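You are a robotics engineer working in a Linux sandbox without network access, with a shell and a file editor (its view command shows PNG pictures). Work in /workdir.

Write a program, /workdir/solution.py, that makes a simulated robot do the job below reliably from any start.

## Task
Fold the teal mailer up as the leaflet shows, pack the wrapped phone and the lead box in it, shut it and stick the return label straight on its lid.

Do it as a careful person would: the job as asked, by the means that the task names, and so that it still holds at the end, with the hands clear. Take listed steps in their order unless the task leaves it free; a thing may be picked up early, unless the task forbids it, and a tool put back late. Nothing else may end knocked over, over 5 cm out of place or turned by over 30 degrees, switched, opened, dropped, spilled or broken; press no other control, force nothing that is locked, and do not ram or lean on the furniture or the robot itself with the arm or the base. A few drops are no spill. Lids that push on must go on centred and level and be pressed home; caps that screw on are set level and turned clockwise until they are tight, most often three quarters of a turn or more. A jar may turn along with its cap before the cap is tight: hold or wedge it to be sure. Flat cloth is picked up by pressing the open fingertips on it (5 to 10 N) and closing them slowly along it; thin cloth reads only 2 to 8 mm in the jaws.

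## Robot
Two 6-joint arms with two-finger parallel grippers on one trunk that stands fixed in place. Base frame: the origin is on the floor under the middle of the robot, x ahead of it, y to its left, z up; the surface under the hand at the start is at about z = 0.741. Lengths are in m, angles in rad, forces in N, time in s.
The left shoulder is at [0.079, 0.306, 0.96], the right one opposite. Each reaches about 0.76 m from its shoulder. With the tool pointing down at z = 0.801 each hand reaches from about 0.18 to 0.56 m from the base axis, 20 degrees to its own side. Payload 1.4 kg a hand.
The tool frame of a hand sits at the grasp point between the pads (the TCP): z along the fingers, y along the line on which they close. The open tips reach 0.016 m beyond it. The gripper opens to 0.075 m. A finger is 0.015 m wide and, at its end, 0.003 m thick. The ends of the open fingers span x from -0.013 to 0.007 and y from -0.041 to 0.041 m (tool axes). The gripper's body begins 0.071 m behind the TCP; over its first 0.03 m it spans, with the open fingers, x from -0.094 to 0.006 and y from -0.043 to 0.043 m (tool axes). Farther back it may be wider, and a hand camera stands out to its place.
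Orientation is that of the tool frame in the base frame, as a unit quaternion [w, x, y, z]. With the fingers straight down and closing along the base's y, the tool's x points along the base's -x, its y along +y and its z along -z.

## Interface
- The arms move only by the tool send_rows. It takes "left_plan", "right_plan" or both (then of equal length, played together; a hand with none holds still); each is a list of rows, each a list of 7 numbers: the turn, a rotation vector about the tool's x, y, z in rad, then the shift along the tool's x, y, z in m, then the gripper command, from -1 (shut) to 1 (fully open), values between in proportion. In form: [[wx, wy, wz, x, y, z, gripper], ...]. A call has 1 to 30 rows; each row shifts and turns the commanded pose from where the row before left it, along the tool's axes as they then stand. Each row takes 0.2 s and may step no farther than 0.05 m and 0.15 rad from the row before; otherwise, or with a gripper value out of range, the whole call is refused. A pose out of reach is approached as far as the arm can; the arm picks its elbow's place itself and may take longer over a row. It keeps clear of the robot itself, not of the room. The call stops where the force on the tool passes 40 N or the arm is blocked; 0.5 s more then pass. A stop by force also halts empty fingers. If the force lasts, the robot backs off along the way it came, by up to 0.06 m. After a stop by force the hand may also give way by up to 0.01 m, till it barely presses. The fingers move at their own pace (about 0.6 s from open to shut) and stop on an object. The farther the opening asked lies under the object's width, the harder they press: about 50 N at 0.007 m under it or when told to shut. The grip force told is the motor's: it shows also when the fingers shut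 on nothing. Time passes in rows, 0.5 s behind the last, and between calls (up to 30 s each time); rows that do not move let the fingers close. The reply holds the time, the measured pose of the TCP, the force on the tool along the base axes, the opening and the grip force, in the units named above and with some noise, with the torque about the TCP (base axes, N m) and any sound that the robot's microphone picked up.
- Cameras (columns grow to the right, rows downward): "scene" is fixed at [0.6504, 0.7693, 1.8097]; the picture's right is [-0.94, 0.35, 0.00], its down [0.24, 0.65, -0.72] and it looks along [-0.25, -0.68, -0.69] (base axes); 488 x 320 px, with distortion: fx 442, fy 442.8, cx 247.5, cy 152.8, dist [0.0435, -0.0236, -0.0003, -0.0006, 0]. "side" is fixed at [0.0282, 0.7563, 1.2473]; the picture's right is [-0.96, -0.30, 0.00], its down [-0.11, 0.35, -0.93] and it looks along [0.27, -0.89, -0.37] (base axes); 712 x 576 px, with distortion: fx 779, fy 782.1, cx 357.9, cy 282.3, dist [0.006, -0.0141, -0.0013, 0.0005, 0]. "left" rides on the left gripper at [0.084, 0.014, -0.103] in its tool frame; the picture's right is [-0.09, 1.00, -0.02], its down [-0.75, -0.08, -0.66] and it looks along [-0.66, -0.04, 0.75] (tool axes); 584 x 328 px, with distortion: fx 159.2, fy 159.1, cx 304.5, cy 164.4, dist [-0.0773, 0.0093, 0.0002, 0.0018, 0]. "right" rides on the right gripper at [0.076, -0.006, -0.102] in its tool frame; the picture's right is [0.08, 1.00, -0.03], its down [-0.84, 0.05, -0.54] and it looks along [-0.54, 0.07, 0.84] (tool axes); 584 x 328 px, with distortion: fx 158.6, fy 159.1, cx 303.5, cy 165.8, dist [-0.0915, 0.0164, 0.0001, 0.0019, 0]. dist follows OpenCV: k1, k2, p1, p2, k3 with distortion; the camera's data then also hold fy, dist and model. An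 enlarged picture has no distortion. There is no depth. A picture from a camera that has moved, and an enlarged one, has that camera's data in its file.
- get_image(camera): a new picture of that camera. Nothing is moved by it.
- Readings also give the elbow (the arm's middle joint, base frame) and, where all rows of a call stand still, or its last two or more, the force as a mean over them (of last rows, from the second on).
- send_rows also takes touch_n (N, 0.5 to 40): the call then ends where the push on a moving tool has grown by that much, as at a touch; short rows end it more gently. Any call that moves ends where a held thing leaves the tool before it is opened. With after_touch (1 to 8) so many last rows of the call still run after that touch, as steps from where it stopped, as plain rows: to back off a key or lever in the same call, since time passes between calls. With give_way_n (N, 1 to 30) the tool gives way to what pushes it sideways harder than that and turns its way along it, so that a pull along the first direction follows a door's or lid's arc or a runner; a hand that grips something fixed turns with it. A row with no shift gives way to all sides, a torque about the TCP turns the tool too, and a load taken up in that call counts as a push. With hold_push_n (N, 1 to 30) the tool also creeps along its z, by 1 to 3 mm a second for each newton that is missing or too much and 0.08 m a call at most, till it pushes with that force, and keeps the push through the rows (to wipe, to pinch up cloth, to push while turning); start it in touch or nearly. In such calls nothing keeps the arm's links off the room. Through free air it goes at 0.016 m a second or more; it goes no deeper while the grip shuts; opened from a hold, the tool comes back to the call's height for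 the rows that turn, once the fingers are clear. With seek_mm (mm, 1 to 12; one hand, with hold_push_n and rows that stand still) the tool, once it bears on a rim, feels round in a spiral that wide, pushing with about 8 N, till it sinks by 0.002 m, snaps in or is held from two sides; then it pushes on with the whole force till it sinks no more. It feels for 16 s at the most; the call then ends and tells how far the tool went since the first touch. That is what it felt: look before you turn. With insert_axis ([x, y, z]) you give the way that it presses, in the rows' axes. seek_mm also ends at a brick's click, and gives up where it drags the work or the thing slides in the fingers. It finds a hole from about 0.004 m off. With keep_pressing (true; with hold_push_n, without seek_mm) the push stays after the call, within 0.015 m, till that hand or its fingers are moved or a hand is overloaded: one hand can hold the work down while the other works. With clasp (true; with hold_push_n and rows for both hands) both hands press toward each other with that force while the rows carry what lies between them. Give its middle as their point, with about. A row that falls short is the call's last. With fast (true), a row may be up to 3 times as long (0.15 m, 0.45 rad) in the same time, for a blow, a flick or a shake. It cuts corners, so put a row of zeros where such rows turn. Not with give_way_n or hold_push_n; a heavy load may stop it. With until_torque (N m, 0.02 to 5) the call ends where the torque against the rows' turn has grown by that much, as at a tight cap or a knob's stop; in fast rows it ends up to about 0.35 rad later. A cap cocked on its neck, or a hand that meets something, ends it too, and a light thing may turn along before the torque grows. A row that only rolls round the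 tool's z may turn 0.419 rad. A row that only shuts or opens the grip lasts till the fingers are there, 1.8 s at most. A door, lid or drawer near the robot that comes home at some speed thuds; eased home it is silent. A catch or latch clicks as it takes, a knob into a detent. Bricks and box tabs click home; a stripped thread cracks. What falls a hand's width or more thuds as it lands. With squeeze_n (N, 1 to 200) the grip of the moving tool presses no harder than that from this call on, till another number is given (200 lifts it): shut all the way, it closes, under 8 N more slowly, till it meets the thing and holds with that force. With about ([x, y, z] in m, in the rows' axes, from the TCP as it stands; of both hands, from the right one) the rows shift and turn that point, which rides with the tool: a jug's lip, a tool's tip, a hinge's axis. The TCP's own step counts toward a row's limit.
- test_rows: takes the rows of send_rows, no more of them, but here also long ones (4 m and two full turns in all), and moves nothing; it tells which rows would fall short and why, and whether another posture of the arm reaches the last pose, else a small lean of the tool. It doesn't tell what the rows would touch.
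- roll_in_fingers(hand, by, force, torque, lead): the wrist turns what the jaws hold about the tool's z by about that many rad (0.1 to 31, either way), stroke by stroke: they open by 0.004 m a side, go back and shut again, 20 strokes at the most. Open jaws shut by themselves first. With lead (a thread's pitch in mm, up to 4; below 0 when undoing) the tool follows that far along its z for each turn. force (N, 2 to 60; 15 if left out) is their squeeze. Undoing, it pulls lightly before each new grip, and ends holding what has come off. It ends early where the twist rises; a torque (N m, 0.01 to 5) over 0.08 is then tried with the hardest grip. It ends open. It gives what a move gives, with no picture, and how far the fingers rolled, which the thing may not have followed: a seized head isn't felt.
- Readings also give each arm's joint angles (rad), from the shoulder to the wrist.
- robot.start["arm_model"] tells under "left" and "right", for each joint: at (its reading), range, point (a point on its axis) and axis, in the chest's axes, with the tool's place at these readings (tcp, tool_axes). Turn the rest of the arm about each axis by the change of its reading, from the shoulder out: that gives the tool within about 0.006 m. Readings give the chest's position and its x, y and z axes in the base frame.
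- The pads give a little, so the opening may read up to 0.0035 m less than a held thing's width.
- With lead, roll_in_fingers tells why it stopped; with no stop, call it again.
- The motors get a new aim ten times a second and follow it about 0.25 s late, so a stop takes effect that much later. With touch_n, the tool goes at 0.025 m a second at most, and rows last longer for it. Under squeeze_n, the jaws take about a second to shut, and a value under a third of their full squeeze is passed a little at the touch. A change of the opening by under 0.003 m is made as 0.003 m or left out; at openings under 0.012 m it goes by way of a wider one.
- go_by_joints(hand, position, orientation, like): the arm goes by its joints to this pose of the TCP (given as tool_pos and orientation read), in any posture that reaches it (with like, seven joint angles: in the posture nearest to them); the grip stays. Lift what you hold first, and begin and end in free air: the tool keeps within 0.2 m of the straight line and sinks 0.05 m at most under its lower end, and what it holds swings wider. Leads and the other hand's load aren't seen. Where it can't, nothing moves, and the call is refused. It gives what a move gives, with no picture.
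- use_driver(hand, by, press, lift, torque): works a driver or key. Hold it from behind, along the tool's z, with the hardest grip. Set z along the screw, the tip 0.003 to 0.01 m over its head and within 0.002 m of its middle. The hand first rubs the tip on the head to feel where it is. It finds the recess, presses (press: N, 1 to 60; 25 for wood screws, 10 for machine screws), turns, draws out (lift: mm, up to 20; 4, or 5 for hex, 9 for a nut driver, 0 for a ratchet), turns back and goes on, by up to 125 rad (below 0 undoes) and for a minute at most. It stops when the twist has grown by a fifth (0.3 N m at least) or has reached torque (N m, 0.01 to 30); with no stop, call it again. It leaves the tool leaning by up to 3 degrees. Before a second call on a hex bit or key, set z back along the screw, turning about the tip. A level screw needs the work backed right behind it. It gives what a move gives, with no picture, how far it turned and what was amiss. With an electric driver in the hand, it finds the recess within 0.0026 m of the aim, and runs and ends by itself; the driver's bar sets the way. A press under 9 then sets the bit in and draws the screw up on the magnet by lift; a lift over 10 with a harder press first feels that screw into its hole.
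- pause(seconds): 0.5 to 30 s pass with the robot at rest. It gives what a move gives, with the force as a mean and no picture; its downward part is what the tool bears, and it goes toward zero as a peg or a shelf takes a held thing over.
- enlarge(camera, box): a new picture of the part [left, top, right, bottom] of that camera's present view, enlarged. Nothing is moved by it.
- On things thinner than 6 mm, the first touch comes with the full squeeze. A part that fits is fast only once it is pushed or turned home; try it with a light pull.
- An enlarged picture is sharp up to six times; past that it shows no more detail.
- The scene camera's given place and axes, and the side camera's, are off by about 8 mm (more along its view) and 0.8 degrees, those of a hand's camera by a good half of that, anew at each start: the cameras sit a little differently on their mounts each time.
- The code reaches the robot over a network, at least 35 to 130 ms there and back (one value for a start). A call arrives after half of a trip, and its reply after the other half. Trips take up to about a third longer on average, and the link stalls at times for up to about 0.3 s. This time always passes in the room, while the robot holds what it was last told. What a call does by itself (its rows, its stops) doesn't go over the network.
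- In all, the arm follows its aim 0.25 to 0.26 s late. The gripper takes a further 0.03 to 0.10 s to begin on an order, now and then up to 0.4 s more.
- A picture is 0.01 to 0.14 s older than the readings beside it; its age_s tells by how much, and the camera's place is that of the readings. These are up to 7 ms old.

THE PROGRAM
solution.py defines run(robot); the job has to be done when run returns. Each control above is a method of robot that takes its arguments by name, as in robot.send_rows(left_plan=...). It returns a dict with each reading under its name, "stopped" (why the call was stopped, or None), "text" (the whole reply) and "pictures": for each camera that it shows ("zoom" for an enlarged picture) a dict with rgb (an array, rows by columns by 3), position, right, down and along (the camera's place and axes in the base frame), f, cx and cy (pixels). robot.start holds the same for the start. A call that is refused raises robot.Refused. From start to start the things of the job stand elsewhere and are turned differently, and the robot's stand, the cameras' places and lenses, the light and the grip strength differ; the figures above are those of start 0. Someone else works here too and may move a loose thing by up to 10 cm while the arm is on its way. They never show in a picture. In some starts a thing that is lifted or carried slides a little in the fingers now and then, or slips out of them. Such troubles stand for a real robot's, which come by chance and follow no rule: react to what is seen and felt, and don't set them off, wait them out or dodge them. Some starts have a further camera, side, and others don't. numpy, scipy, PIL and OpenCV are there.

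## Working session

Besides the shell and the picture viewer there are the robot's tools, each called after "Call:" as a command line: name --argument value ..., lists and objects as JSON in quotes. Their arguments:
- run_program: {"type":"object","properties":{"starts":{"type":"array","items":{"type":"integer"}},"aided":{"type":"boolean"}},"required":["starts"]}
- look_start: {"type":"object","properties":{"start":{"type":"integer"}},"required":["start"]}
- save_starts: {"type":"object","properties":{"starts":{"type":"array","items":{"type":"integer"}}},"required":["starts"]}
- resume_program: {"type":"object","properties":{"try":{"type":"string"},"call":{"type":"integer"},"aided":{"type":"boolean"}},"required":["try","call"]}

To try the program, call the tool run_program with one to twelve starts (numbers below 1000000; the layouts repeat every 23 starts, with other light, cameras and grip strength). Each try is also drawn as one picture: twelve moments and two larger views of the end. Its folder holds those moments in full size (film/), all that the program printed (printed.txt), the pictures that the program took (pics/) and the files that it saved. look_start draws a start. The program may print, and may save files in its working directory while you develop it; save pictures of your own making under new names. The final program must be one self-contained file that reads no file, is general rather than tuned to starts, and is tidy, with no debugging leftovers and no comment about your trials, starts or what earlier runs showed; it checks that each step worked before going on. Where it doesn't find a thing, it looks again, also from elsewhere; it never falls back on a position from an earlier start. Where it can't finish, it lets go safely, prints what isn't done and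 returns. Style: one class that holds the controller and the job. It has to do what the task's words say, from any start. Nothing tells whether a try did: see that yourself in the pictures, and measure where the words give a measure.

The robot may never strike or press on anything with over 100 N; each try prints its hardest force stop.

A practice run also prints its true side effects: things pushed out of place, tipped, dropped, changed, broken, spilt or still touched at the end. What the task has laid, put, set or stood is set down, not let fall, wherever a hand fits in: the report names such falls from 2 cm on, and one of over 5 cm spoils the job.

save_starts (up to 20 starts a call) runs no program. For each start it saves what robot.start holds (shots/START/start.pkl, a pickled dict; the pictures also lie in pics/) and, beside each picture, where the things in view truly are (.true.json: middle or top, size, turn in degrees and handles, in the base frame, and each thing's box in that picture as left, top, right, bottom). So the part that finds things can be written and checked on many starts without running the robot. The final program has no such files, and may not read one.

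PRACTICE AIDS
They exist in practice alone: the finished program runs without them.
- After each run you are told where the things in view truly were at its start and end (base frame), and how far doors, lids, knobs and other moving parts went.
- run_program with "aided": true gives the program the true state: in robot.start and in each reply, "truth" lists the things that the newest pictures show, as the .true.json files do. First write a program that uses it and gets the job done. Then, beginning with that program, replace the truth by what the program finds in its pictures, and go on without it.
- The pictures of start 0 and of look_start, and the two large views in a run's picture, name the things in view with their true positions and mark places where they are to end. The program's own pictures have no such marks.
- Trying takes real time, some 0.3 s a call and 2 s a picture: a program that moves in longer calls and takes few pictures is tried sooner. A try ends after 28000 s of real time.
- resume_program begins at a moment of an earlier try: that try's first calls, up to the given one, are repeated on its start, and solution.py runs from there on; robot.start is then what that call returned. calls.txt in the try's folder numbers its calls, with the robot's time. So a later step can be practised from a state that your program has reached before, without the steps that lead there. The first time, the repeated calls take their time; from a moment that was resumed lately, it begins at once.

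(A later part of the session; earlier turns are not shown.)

```bash
cd /workdir/src; cat f_label.py g_job.py x_exp.py dev.py build.py off.py rep.py; cat ../dev/S ../dev/L ../dev/T
```

```text
    # ------------------------------------------------------------ the label

    def fit_label(self, views, top, reach=12):
        """The pose near a guess at which the label's outline is palest inside, and the share of it that is."""
        rim = lattice((-30, -45, 0), (30, 45, 0), 3)
        outward = np.trunc(rim / (30, 45, 1))
        rim, outward = (part[abs(outward).sum(1) == 1] for part in (rim, outward))
        for reach in (reach, reach / 4, reach / 16):
            steps = np.linspace(-reach, reach, 11)
            tops = np.array([top @ pose((u, v, 0), rz(turn)) for u, v, turn in product(steps, repeat=3)])
            lines = np.array([rim + side * max(0.8, reach / 5) * outward for side in (-1, 1)])
            points = np.einsum("tij,snj->stni", tops[:, :3, :3], lines) + tops[:, None, :3, 3]
            shades = [self.sample(view.rgb[..., 0], self.project(view, points)) for view in views]
            contrast = np.nan_to_num([(inside - outside) / (inside + 10) for inside, outside in shades])
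            best = contrast.clip(-0.1, 0.5).mean((0, 2)).argmax()
            top = tops[best]
        return top, (contrast[:, best].max(0) > 0.15).mean()

    def find_label(self):
        """The label's pose on its feeder, with v running from the free end into the feeder."""
        for _ in range(3):
            self.survey("right", [LABEL])
            top = pose(self.places[LABEL][:3, 3], rz(wrap(heading(self.places[LABEL]), 180) - 90))
            above = [pose(top[:3, 3] + (-40, 0, 90), rz(-90) @ rx(back) @ DOWN) for back in (10, 0, 20, 30)]
            self.fly("right", Aim(min(above, key=lambda spot: round(self.shortfall("right", spot))), OPEN), 160)
            top, share = self.fit_label([self.view("right", footprint(top, (100, 130, 0)))], top)
            self.lerr(top, 'found %.2f' % share)
            if share > 0.6:
                return top
        raise Unfinished("the return label's outline could not be made out")

    @staticmethod
    def on_label(top, grip, pitch, v=-33, w=0, gap=0):
        """An aim with the fingers above and below a label's near end; the grip is the hand's swing and roll."""
        return Aim(top @ pose((0, v, w), rx(90 - pitch) @ ry(grip[0]) @ rz(grip[1]) @ DOWN), gap)

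    def flattest(self, top, grip):
        """The least pitch at which the right hand can come to a label's near end."""
        return next((pitch for pitch in range(10, 50, 5) if all(
            self.shortfall("right", self.on_label(top, grip, pitch, v, w).pose) < 1 for v, w in ((-58, 0), (-33, 50)))), 50)

    def take_label(self, goal):
        """Pinch the label and bring it over its goal; the grip, the pitch and where the hand has to go for it."""
        hand, top = "right", self.find_label()
        grip = min(product((0, -15, 15, -30, 30), (90, -90)), key=lambda grip: max(15, self.flattest(top, grip))
                   + max(20, self.flattest(goal, grip)) / 2 + abs(grip[0]) / 8 - grip[1] / 30)
        pitch = self.flattest(top, grip)
        self.note('grip', grip, pitch, self.flattest(goal, grip))
        self.fly(hand, self.on_label(top, grip, pitch, -60, 0, 26), 150)
        self.settle(hand)
        self.move(hand, self.on_label(top, grip, pitch, gap=26), speed=30)
        self.settle(hand)
        self.grip(hand, 13)
        self.squeeze(hand, LABEL.squeeze)
        self.move(hand, self.on_label(top, grip, pitch, w=10), self.on_label(top, grip, pitch, -35, 60), speed=25)
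        pitch = max(20, self.flattest(goal, grip))
        slope = pitch + 8
        self.fly("left", self.at("left", -60, 40, 150, 15, 0, 90, OPEN), 150)
        self.fly(hand, self.on_label(goal, grip, pitch, 45 - 78 * cos(slope), 78 * sin(slope) + 14), 155)
        self.settle(hand)
        hanging = goal @ pose((0, 45, 14), rx(-slope)) @ pose((0, -45, 1))
        seen, share = self.fit_label([self.view("left", footprint(hanging, (100, 130, 0)))], hanging)
        self.lab('hanging %.2f %s %.1f gap %.1f' % (share, (inv(hanging) @ seen)[:2, 3], heading(inv(hanging) @ seen), self.opening(hand)));self.snap('left', footprint(hanging, (100, 130, 0)))
        return (grip, pitch, goal @ inv(seen) @ hanging) if share > 0.5 else None

    def stick_label(self):
        """Lay the label on the lid from its far end, hold it while the fingers slide off, and press it all over."""
        def pad(v, w, force=0, gap=0, lean=(25, 0, 90)):
            return self.at("left", -20, v, w, *lean, gap, push=(0, 0, -force))

        goal = self.box @ pose((20, 0, 57))
        held = next(filter(None, (self.take_label(goal) for _ in range(3))), None)
        if not held:
            raise Unfinished("the return label could not be taken from its feeder")
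        grip, pitch, aim = held
        self.move("right", *[self.on_label(aim, grip, pitch, 45 - 78 * cos(slope), 78 * sin(slope) + lift)
                             for slope, lift in ((pitch + 8, 14), (pitch + 8, 0), (18, 0), (10, 0), (3, 0))], speed=15)
        self.move("left", pad(35, 75))
        self.move("left", pad(35, 57), pad(35, 57, 3), pad(35, 66), pad(5, 66), pad(5, 57), pad(5, 57, 4), speed=30)
        self.lab('pressed')
        self.move("right", self.on_label(aim, grip, pitch, w=8))
        self.release("right", 13)
        self.move("right", self.on_label(aim, grip, pitch, -70, 11, 13), speed=15)
        self.ready("right")
        self.let_go("left")
        for gap, way in ((14, -1), (44, 1)):
            self.move("left", *[pad(v, w, force, gap, (0, 20, 0)) for v in way * np.arange(-40, 41, 10)
                                for w, force in ((68, 0), (57, 0), (57, 4), (57, 4), (68, 0))], speed=40)
        self.fly("left", self.at("left", -20, 10, 130, 5, 22, 0, OPEN), 110)
        seen, share = self.fit_label([self.view("left", footprint(goal, (100, 130, 0)))], goal)
        self.snap('left', footprint(goal, (200, 130, 0)))
        self.ready("left")
        self.look("lid")
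        self.lab('end %.2f %s %.1f' % (share, (inv(self.box) @ seen)[:2, 3], heading(inv(self.box) @ seen)))

    # ------------------------------------------------------------ the job

    def insist(self, fold, name, least, *arguments):
        """Make a fold, and make it again till the look that ends it shows the hinge at the least angle."""
        for _ in range(3):
            fold(*arguments)
            if self.folds[name] >= least:
                return
        raise Unfinished(f"the {name} does not stay folded")

    def make_room(self):
        """Choose where to fold, clear of the feeder, and free that place."""
        self.report()
        feeder = footprint(self.find_label() @ pose((0, 37, 0)), (120, 118, 0))
        self.park("right")
        x, _, z = self.box[:3, 3]
        near = np.clip(350, x - 55, max(x + 10, 285))
        self.bench = pose((max(near, 428), np.clip(feeder[:, 1].max() + 345, 70, 108), z), rz(-90))
        self.clear_away(self.bench[1, 3] + 240)
        self.ready(*HANDS)
        self.look()
        self.drag(pose((near, self.bench[1, 3] - 55, z), rz(-90)))

    def fold_back(self):
        self.insist(self.raise_back_wall, "back wall", 30)
        self.drag(self.bench)
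        self.insist(self.crease_back_wall, "back wall", 78)

    def fold_front(self):
        self.insist(self.raise_front_wall, "front wall", 30)
        self.insist(self.crease_front_wall, "front wall", 68)

    def ears(self):
        for hand in HANDS:
            self.fold_ears(hand)
            self.leave_front_wall(OTHER[hand])
            self.ready(OTHER[hand])
            self.look()

    def sl(self):
        self.take_front_wall("right")
        self.look(hands=["left"])
        self.insist(self.right_back_wall, "back wall", 83)
        self.fold_side("left")
        self.leave_front_wall("right");self.ready("right");self.look()

    def sr(self):
        self.take_front_wall('left');self.look(hands=['right'])
        self.fold_side('right')
        self.leave_front_wall('left');self.ready('left');self.look()

    def pack(self):
        self.park('right')
        level = CARD
        for thing in (PHONE, LEAD_BOX):
            level += thing.size[2]
            self.note(self.carry(thing, self.box @ pose((0, 7, level + thing.size[1] / 2 * sin(6)), rx(6)), 80, self.box @ pose((0, -28, 0), rx(6)) @ inv(self.box)))
            self.things();self.peek('packed', thing.name);self.snap('left', self.outline(['base']))
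        self.ready(*HANDS);self.look()

    def wings(self):
        for hand in HANDS:
            self.insist(self.fold_wing, hand + " lid wing", 78, hand)

    def lid(self):
        self.insist(self.crease_tuck, "tuck flap", 35)
        self.shut_lid()

    def lerr(self,top,tag=''):
        t=self.robot.truth['return label'];T=pose(1e3*np.array(t['centre'])+self.G,rz(t['yaw']));self.note(tag,'label err',vec((inv(T)@top)[:3,3],1),'%.1f'%wrap(heading(top)-t['yaw']),'' if 'return label' in self.robot.fresh else '?')

    def lab(self,tag,cam='side'):
        self.shot(cam,55,apply(self.box,(20,-10,65)),False);self.shot('scene',save=False);t=self.robot.truth['return label'];m=self.robot.truth['lid']
        self.note(tag,'label',vec(apply(inv(self.box),1e3*np.array(t['centre'])+self.G)),'%.0f'%(t['yaw']-heading(self.box)),'tilt',t['tilt'],t['foot_top_z'],'lid',vec(apply(inv(self.box),1e3*np.array(m['centre'])+self.G)),m['now'])



# ================================================================ development harness
import pickle, base64, zlib, time, sys, traceback
np.set_printoptions(suppress=True, linewidth=220, precision=1)
OUT = open('out.txt', 'w')
def vec(a, d=0): return '(' + ','.join('%.*f' % (d, x) for x in a) + ')'
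def short(n): return ''.join(w[0] for w in n.split()) if 'wing' not in n else n[0]+'W'
STRICT = True
class Spy:
    def __init__(s, robot): s.r = robot; s.n = 0; s.truth = {}; s.fresh = set(); s.take(robot.start); s.t = robot.start['time_s']
    def take(s, r, moved=True):
        if moved: s.fresh = set()
        for t in r.get('truth', []):
            n = t['name'].replace('teal mailer ', ''); s.truth[n] = t; s.fresh.add(n)
    def __getattr__(s, k):
        f = getattr(s.r, k)
        if k in ('start', 'Refused'): return f
        def g(**kw):
            r = f(**kw); s.n += 1; s.take(r, k not in ('enlarge', 'get_image', 'test_rows')); s.t = r.get('time_s', s.t)
            if k in ('send_rows', 'go_by_joints', 'pause'):
                extra = [l for l in r['text'].split('\n') if not l.startswith(('left_', 'right_', 'chest', 'time_s')) and ('joints allow' not in l or 'reach' in l or 'lean' in l) and not l.startswith('stops so far')]
                extra += [l[-90:] for l in r['text'].split('\n') if l not in extra and re.search('click|thud|sound|heard|crack', l)]
                if extra: print('  !! call', s.n, 't%.0f' % s.t, [a for a in kw if 'plan' in a], 'STOP' if r['stopped'] else '', ' '.join(extra).replace('out of reach, approached as far as the arm can','short').replace('; the commanded pose is now the measured one','')[:330], file=OUT, flush=True)
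                if r['stopped'] and STRICT and 'left the tool' not in r['text']: raise RuntimeError('force stop')
            return r
        return g
class Dev(Packer):
    saved = []
    def note(s, *a): print('[%d t%.0f c%.0f]' % (s.robot.n, s.robot.t, time.process_time()), *a, file=OUT, flush=True)
    def true_box(s):
        m = s.robot.truth['teal mailer']; return pose(1e3*np.array(m['centre']), rz(m['yaw']))
    def report(s, tag='', names=()):
        R = s.robot
        f = ' '.join('%s=%.0f%s' % (short(n), s.folds[n], '(%.0f)' % R.truth[n]['now'] if n in R.fresh else '') for n in NAMES[1:] if n in names or n in ('front wall','back wall') and s.folds[n] or abs(s.ang(n)-s.folds[n]) > 7)
        e = ''
        if 'teal mailer' in R.fresh:
            if not hasattr(s, 'G'): s.G = s.box[:3, 3] - s.true_box()[:3, 3]; s.note('gauge', s.G)
            e = 'err %s %.1f tilt %s' % ((s.box[:2, 3] - s.G[:2] - s.true_box()[:2, 3]).round(), heading(s.box) - heading(s.true_box()), R.truth['teal mailer']['tilt'])
        s.note(tag, s.box[:2, 3].round(), '%.1f' % heading(s.box), e, f)
    def interpret(s, views, ranges):
        before = dict(G=getattr(s,'G',None), box=s.box, folds=dict(s.folds), ranges=ranges, n=s.robot.n, views=[(v.pose, v.f, v.centre, cv2.imencode('.png', v.rgb.round().astype(np.uint8))[1]) for v in views], truth={n: s.robot.truth[n] for n in s.robot.fresh})
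        r = Packer.interpret(s, views, ranges)
        pickle.dump(dict(before, after=(s.box, s.folds)), open('look%04d.pkl' % s.robot.n, 'wb'))
        s.report('look %d %.2f' % (r.count, r.share), ranges)
        if r.share < .3 or any(abs(s.folds[n] - s.ang(n)) > 30 for n in NAMES[1:]): s.note('?? MISREAD')
        return r
    def view(s, hand, points=None, corner=None):
        v = Packer.view(s, hand, points, corner)
        if KEEP: pickle.dump(dict(view=(v.pose, v.f, v.centre, cv2.imencode('.png', v.rgb.round().astype(np.uint8))[1]), box=s.box, folds=s.folds, truth=s.robot.truth), open('view%04d.pkl' % s.robot.n, 'wb'))
        return v
    def move_both(s, paths, speed=100):
        r = Packer.move_both(s, paths, speed)
        for h in paths:
            a = s.arms[h]
            print(SIDE[h], norm(a.push), *a.joints.round(4), *s.read_joints(h), *a.sense.round(2), *s.error_terms(h, a.joints, a.sense)[1].round(2), file=open('lag.txt', 'a'))
        return r
    def where(s, hand, tag='', finger=0):
        m = [SIDE[hand], 1, 1]; B = inv(s.box)
        s.note(tag, hand[0], vec(apply(B @ s.tip(hand), (0, -SIDE[hand]*finger*500*s.reply[hand+'_finger_gap'], 0))*m, 1), 'miss', vec(B[:3, :3] @ (s.tip(hand) - s.arms[hand].goal)[:3, 3]*m), 'rot %.0f' % np.degrees(norm(untwist(inv(s.tip(hand)) @ s.arms[hand].goal)[3:])), 'F', vec(B[:3, :3] @ s.reply[hand+'_ft_force']*m), 'gap %.1f' % (1e3*s.reply[hand+'_finger_gap']),
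               ' '.join('%s=%.0f' % (short(n), s.robot.truth[n]['now']) for n in NAMES[1:] if n in s.robot.fresh and abs(s.robot.truth[n]['now']) > 2))
    def pad(s, hand, finger=1): return apply(inv(s.box) @ s.tip(hand), (0, -SIDE[hand]*finger*500*s.reply[hand+'_finger_gap'], 0))*[SIDE[hand], 1, 1]
    def ang(s, n): return s.robot.truth[n]['now'] if n in s.robot.fresh else np.nan
    def things(s):
        s.note('things', *['%s %s %.0f err %s %.0f%s' % (t.name[:4], vec(p[:2, 3]), heading(p), vec(p[:2, 3] - s.G[:2] - 1e3*np.array(s.robot.truth[t.name]['centre'][:2])), wrap(heading(p) - s.robot.truth[t.name]['yaw'], 90), '' if t.name in s.robot.fresh else '?') for t, p in s.places.items() if t.name in s.robot.truth])
    def shot(s, cam='side', half=170, p=None, save=True):
        S = s.cams.get(cam)
        if S is None: return
        q = apply(inv(s.camera_pose(S)), apply(s.box, (0, 20, 60)) if p is None else p); u = S['f']*q[:2]/q[2] + (S['cx'], S['cy']); k = half*S['f']/q[2]; H, W = S['shape']
        r = s.robot.enlarge(camera=cam, box=[int(max(0, u[0]-k*W/H)), int(max(0, u[1]-k)), int(min(W, u[0]+k*W/H)), int(min(H, u[1]+k))])
        if save: cv2.imwrite('s%04d.png' % s.robot.n, r['pictures']['zoom']['rgb'][..., ::-1])
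    def peek(s, tag='', *names):
        s.shot(); s.shot('scene', save=False); R = s.robot
        for h in HANDS:
            if not {'front wall','back wall'} <= R.fresh: R.get_image(camera=h)
        B = inv(s.box); m = R.truth['teal mailer']
        loc = lambda n: vec(apply(B, 1e3*np.array(R.truth[n]['centre']) + s.G)) if n in R.fresh else '?'
        s.note(tag, loc('teal mailer'), 'yaw %.0f tilt %s' % (m['yaw'] - heading(s.box), m['tilt']), *[short(n) + loc(n) for n in names], *['%s=%.0f' % (short(n), R.truth[n]['now']) for n in NAMES[1:] if n in R.fresh and abs(R.truth[n]['now']) > 2 and abs(R.truth[n]['now'] - s.folds[n]) > 3.5])
    def snap(s, hand, points=None):
        v = s.view(hand, points); cv2.imwrite('s%04d.png' % s.robot.n, np.uint8(v.rgb[::-1, ::-1, ::-1]))
    def see(s, hand, tag='', finger=0):
        s.peek(); s.robot.fresh = set(); s.where(hand, tag, finger)
    def adopt(s):
        s.peek('adopt'); m = s.true_box(); s.box = pose(np.r_[m[:2, 3] + s.G[:2], s.box[2, 3]], m[:3, :3])
        for n in NAMES[1:]: s.folds[n] = s.robot.truth[n]['now'] if n in s.robot.fresh else s.folds[n]
    def checkpoint(s, name):
        d = {k: v for k, v in s.__dict__.items() if k not in ('robot', 'reply')}; d['places'] = {t.name: p for t, p in s.places.items()}
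        pickle.dump(dict(d=d, n=s.robot.n, key=s.reply['left_joint angles']+s.reply['right_joint angles']), open('ck_%s.pkl' % name, 'wb')); s.note('== checkpoint', name, 'call', s.robot.n)
def run(robot):
    spy = Spy(robot); stages = STAGES
    if RESUME:
        key = np.array(robot.start['left_joint angles']+robot.start['right_joint angles'])
        ck = min(pickle.loads(zlib.decompress(base64.b64decode(RESUME))), key=lambda c: abs(key-c['key']).max())
        job = Dev.__new__(Dev); job.__dict__.update(ck['d']); job.robot = spy; job.reply = robot.start; spy.n = ck['n']
        for a in job.arms.values(): a.sent = getattr(a, 'sent', a.joints + a.sense*DEAD_BAND)
        job.places = {t: ck['d']['places'][t.name] for t in (PHONE, LEAD_BOX, LABEL) if t.name in ck['d'].get('places', {})}
    else:
        job = Dev(spy); job.cams = {k: dict({a: b for a, b in v.items() if a != 'rgb'}, shape=v['rgb'].shape[:2]) for k, v in robot.start['pictures'].items()}
    try:
        for name in stages:
            getattr(job, name)(); job.wait(0.5); job.checkpoint(name)
    except Exception:
        job.note('FAILED', repr(sys.exc_info()[1]), [(f.name, f.lineno) for f in traceback.extract_tb(sys.exc_info()[2])][1:])

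        job.wait(0.5)
        for n in NAMES[1:]: job.folds[n] = spy.truth[n]['now'] if n in spy.truth else job.folds[n]
        job.checkpoint('fail')
#!/usr/bin/env python3
# build.py stage1,stage2 [resume: runprefix(es) checkpointname] ; env KEEP=1 saves all views
import sys,glob,os,pickle,zlib,base64
os.chdir('/workdir/src')
src=''.join(open(f).read() for f in sorted(glob.glob('[a-z]_*.py')))
res=''
ALL='calibrate,make_room,fold_back,fold_front,ears,sl,sr,pack,wings,lid,stick_label'.split(',')
if ':' in sys.argv[1]:
    a,b=sys.argv[1].split(':');sys.argv[1]=','.join(ALL[ALL.index(a) if a else 0:ALL.index(b)+1 if b else None])
if len(sys.argv)>2:
    cks=[]
    for p in sys.argv[2].split(','):
        for f in sorted(glob.glob(f'/workdir/runs/{p}*/ck_{sys.argv[3]}.pkl')):
            cks.append(pickle.load(open(f,'rb')));print(f.split('/')[3],'call',cks[-1]['n'])
    res=base64.b64encode(zlib.compress(pickle.dumps(cks))).decode()
open('/workdir/solution.py','w').write(src+open('dev.py').read()+f"STAGES={sys.argv[1].split(',')!r}\nKEEP={os.environ.get('KEEP','')!r}\nRESUME={res!r}\n")
open('/workdir/src/lib.py','w').write(src)
compile(open('/workdir/solution.py').read(),'solution.py','exec')
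import pickle,glob,sys,numpy as np,cv2
sys.path.insert(0,'/workdir/src')
from lib import *
from rep import *
np.set_printoptions(suppress=True, linewidth=220, precision=1)
def job(run,name):
    f=sorted(glob.glob(f'/workdir/runs/{run}*/ck_{name}.pkl'))[0]
    j=Packer.__new__(Packer);j.__dict__.update(pickle.load(open(f,'rb'))['d']);j.note=print;return j
def mkview(t):
    rgb=cv2.imdecode(t[3],1).astype(np.float32);return View(t[0],t[1],t[2],rgb,*Packer.find_teal(rgb))
G=np.array(list(product(np.arange(-208,210,6.),np.arange(-112,280,6.),[0])));G=np.vstack([G[panel_at(G)<255],EDGES.place-0.6*EDGES.outward]);GP=panel_at(G);G,GP=G[GP<255],GP[GP<255]
def skin(j,folds=None):
    f=(j.box@panel_frames(folds or j.folds))[GP];return np.einsum('nij,nj->ni',f[:,:3,:3],G)+f[:,:3,3]
def sbox(p,lo,hi):
    b=abs(p-np.add(lo,hi)/2)-np.subtract(hi,lo)/2;return norm(np.maximum(b,0),axis=1)+np.minimum(b.max(1),0)
def sdf(T,gap,pts):
    p=apply(inv(T),pts);d=-p[:,2];Z=[0,14,28,47,61,70,86]
    e=np.interp(d,Z,[-6,-18,-30,-47,-70,-98,-98]);t=np.minimum(np.interp(d,Z,[2.3,4.5,6.7,14,20,24,24]),max(43-gap/2,12));y=abs(p[:,1])-gap/2
    b=np.c_[np.maximum(p[:,0]-6,(e-p[:,0])*.72),np.maximum(-y if gap>1 else -9,(y-t)*.97),np.maximum(-d,d-86)]
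    cyl=np.c_[norm(p[:,:2]-(-44,0),axis=1)-32,abs(d-160)-55]
    S=lambda b:norm(np.maximum(b,0),axis=1)+np.minimum(b.max(1),0)
    return dict(fin=S(b),body=np.minimum(sbox(p,(-98,-43,-108),(6,43,-86)),S(cyl)),cam=np.minimum(sbox(p,(70,-25,-150),(103,25,-112)),sbox(p,(-20,-6,-140),(75,6,-125))))
def short(n): return ''.join(w[0] for w in n.split()) if 'wing' not in n else n[0]+'W'
def cmd(j,h,a,s=1):
    q=j.solve(h,a.pose);return j.chain(h,q+s*np.array(a.push)@j.jacobian(h,q)[:3]/STIFFNESS)
def apart(j,h,a,b,modes=((0,0),(1,1))):
    R=[]
    for s,t in modes:
        A,B=cmd(j,h,a,s),cmd(j,OTHER[h],b,t)
        seg=lambda P:np.vstack([np.linspace(a,b,12) for a,b in zip(P[2:],P[3:])])
        R.append((min(d.min() for d in sdf(B[0],b.gap,j.bulk(Aim(A[0],a.gap))).values()),norm(seg(A[1])[:,None]-seg(B[1]),axis=2).min()))
    return np.min(R,axis=0)
def rate(j,hand,aim,folds=None,lim=8):
    """short text of what is tight at an aim"""
    out=[];gap=aim.gap or 0
    s=j.shortfall(hand,aim.pose,aim.push)
    if s>.6: out.append('REACH%.0f'%s)
    B=j.bulk(Aim(aim.pose,gap));h=B[2*len(FINGER):,2].min()-j.box[2,3]
    if h<32: out.append('table%.0f'%h)
    for k,d in sdf(aim.pose,gap,skin(j,folds)).items():
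        for i,n in enumerate(NAMES):
            m=d[GP==i].min()
            if m<(lim if k!='fin' else lim/2): out.append('%s/%s%.0f'%(k[0],short(n),m))
    o=j.arms[OTHER[hand]];m,k=apart(j,hand,Aim(aim.pose,gap,aim.push),Aim(o.goal,o.gap,o.push))
    if m<25: out.append('OTHER%.0f'%m)
    if k<100: out.append('ARMS%.0f'%k)
    return ' '.join(out)
class Dry(Packer):
    def read_joints(s,h): return s.arms[h].joints
    def send(s,p): return True
    def wait(s,t): pass
    def squeeze(s,h,f,gap=0):
        s.arms[h].gap=gap;return 1.8
    def shot(s,*a,**k): pass
    def where(s,*a,**k): pass
    snap=report=things=peek=see=checkpoint=where
    def ang(s,n): return 0
    def opening(s,h): return s.arms[h].gap
    def look(s,*names,**k):
        for n in names: s.folds[n]=88
    def settle(s,*a): pass
    def against(s,hand,name,angle,*a,**k):
        r=Packer.against(s,hand,name,angle,*a,**k);i0=NAMES.index(name);p=apply(inv(s.box@panel_frames({**s.folds,name:angle})[i0]),s.bulk(r)[:2*len(FINGER)]);p=p[panel_at(p)==i0];s.touch[r.pose.tobytes()]=abs(p[p[:,2].argmax(),:2]).round();s.memo[r.pose.tobytes()]={name:angle};return r
    def track(s,hand,aim,count):
        m=s.memo.get(aim.pose.tobytes(),{})
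        r=rate(s,hand,Aim(aim.pose,s.arms[hand].gap if aim.gap is None else aim.gap),{**s.folds,**m},s.lim)
        if r and r!=s.last: print(' ',hand[0],(apply(inv(s.box),aim.pose[:3,3])*(SIDE[hand],1,1)).round().astype(int),*[round(x) for x in m.values()],r,s.touch.get(aim.pose.tobytes(),''))
        s.last=r
        try: return Packer.track(s,hand,aim,count)
        except Unfinished: s.arms[hand].goal=aim.pose;s.arms[hand].joints=s.solve(hand,aim.pose);print('  UNREACHABLE');return []
def dry(run,name,X=400,Y=0,yaw=-90,**folds):
    j=job(run,name);j.__class__=Dry;j.memo={};j.touch={};j.lim=8;j.note=lambda *a:0;j.last='';j.box=pose((X,Y,j.box[2,3]),rz(yaw))
    for n in NAMES: j.folds[n]=folds.get(short(n),0)
    for h,a in j.arms.items(): a.goal=j.rest_pose(h);a.joints=j.solve(h,a.goal);a.push=np.zeros(3);a.astray=False
    return j
def overlay(j,views,w=520,crop=True):
    r=[]
    for v in views:
        im=np.clip(v.rgb*1.25,0,255).astype(np.uint8)[...,::-1].copy();im[v.vote==0]=im[v.vote==0]//2+(60,0,60);k=3;im=cv2.resize(im,None,fx=k,fy=k)
        px=j.visible_edges(v,j.box,j.folds)[1]
        for p in px: cv2.circle(im,tuple(np.int32(p*k+1).tolist()),2,(0,0,255),-1)
        if crop and len(px):
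            c=(px.min(0)+px.max(0))/2*k;h=(np.ptp(px,axis=0)/(1,.7)).max()*k*.58
            im=cv2.getRectSubPix(im,(int(2*h),int(1.4*h)),tuple(c))
        r.append(cv2.resize(im[::-1,::-1],(w,int(.7*w)),interpolation=cv2.INTER_AREA))
    return np.hstack(r)
def relook(code):
    a,b,c=code.split('/');d=pickle.load(open(f'/workdir/runs/{a}_start{b}/look{int(c):04d}.pkl','rb'))
    j=Packer.__new__(Packer);j.locked=d.get('locked',set());j.box=d['box'];j.folds=dict(d['folds']);V=[mkview(v) for v in d['views']];j.found=j.interpret(V,list(d['ranges']));return j,V,d
def rep(f,a,b,n=1):
    f='/workdir/src/'+f;s=open(f).read();assert s.count(a)>=1,(f,a);open(f,'w').write(s.replace(a,b) if n==0 else s.replace(a,b,n))
def setdef(f,name,text):
    import re
    f='/workdir/src/'+f;s=open(f).read();m=re.search(r'^    def %s\(.*?(?=^    def |^    @|^    # ---|\Z)'%name,s,re.S|re.M)
    text=text.strip('\n')+'\n'
    open(f,'w').write(s[:m.start()]+text+('\n' if m.end()<len(s) else '')+s[m.end():] if m else s.rstrip('\n')+'\n\n'+text)
#!/bin/bash
# S run from to [width]: compact part of a run's log
for d in /workdir/runs/$1; do echo "# ${d##*/}"; sed -n "${2:+/checkpoint $2/}${2:-1},/checkpoint $3/p" $d/out.txt 2>/dev/null >/dev/null; if [ -z "$2" ]; then A=1; else A="/checkpoint $2/"; fi; sed -n "$A,/checkpoint ${3:-zzz}/p" $d/out.txt | grep -v "checkpoint\|MISREAD\|left the tool" | sed 's/ tilt 0//; s/ t[0-9]* c[0-9]*\]/]/; s/rot [0-9] //; s/err \[[-0-3. ]*\] -\?0.[0-9] //' | grep -E "${4:-.}" | cut -c1-${5:-150}; done
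#!/usr/bin/env python3
# L [nlines] [cols] [width] [run prefix]: out.txt of the last run(s) and a montage of its s*.png
import sys,glob,os,cv2,numpy as np
a=sys.argv[1:]+[None]*4;n=int(a[0] or 60);cols=int(a[1] or 4);w=int(a[2] or 330)
pre=a[3] or os.path.basename(sorted(glob.glob('/workdir/runs/*'))[-1]).split('_')[0]+'_'
fs=[]
for d in sorted(glob.glob(f'/workdir/runs/{pre}*')):
    print('#',os.path.basename(d))
    if os.path.exists(d+'/out.txt') and n: print(''.join(l[:250].rstrip()+'\n' for l in open(d+'/out.txt').readlines()[-n:]),end='')
    fs+=sorted(glob.glob(d+'/s[0-9]*.png'))
if fs:
    h=int(w*.72);M=np.zeros(((len(fs)+cols-1)//cols*h,min(cols,len(fs))*w,3),np.uint8)
    for k,f in enumerate(fs):
        i=cv2.imread(f);s=min(w/i.shape[1],h/i.shape[0]);i=cv2.resize(i,(int(i.shape[1]*s),int(i.shape[0]*s)),interpolation=cv2.INTER_AREA)
        for c,t in (((0,0,0),3),((0,255,255),1)): cv2.putText(i,f.split('start')[1].split('/')[0]+':'+f[-8:-4].lstrip('0'),(3,14),0,.45,c,t)
        M[k//cols*h:k//cols*h+i.shape[0],k%cols*w:k%cols*w+i.shape[1]]=i
    cv2.imwrite('/workdir/view/a.png',M[:1500])
#!/bin/bash
# run python from stdin with off.py loaded
rm -f /workdir/view/a.png; cd /workdir/src; (echo "from off import *"; cat) > /workdir/src/tmp0.py; python3 tmp0.py
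```

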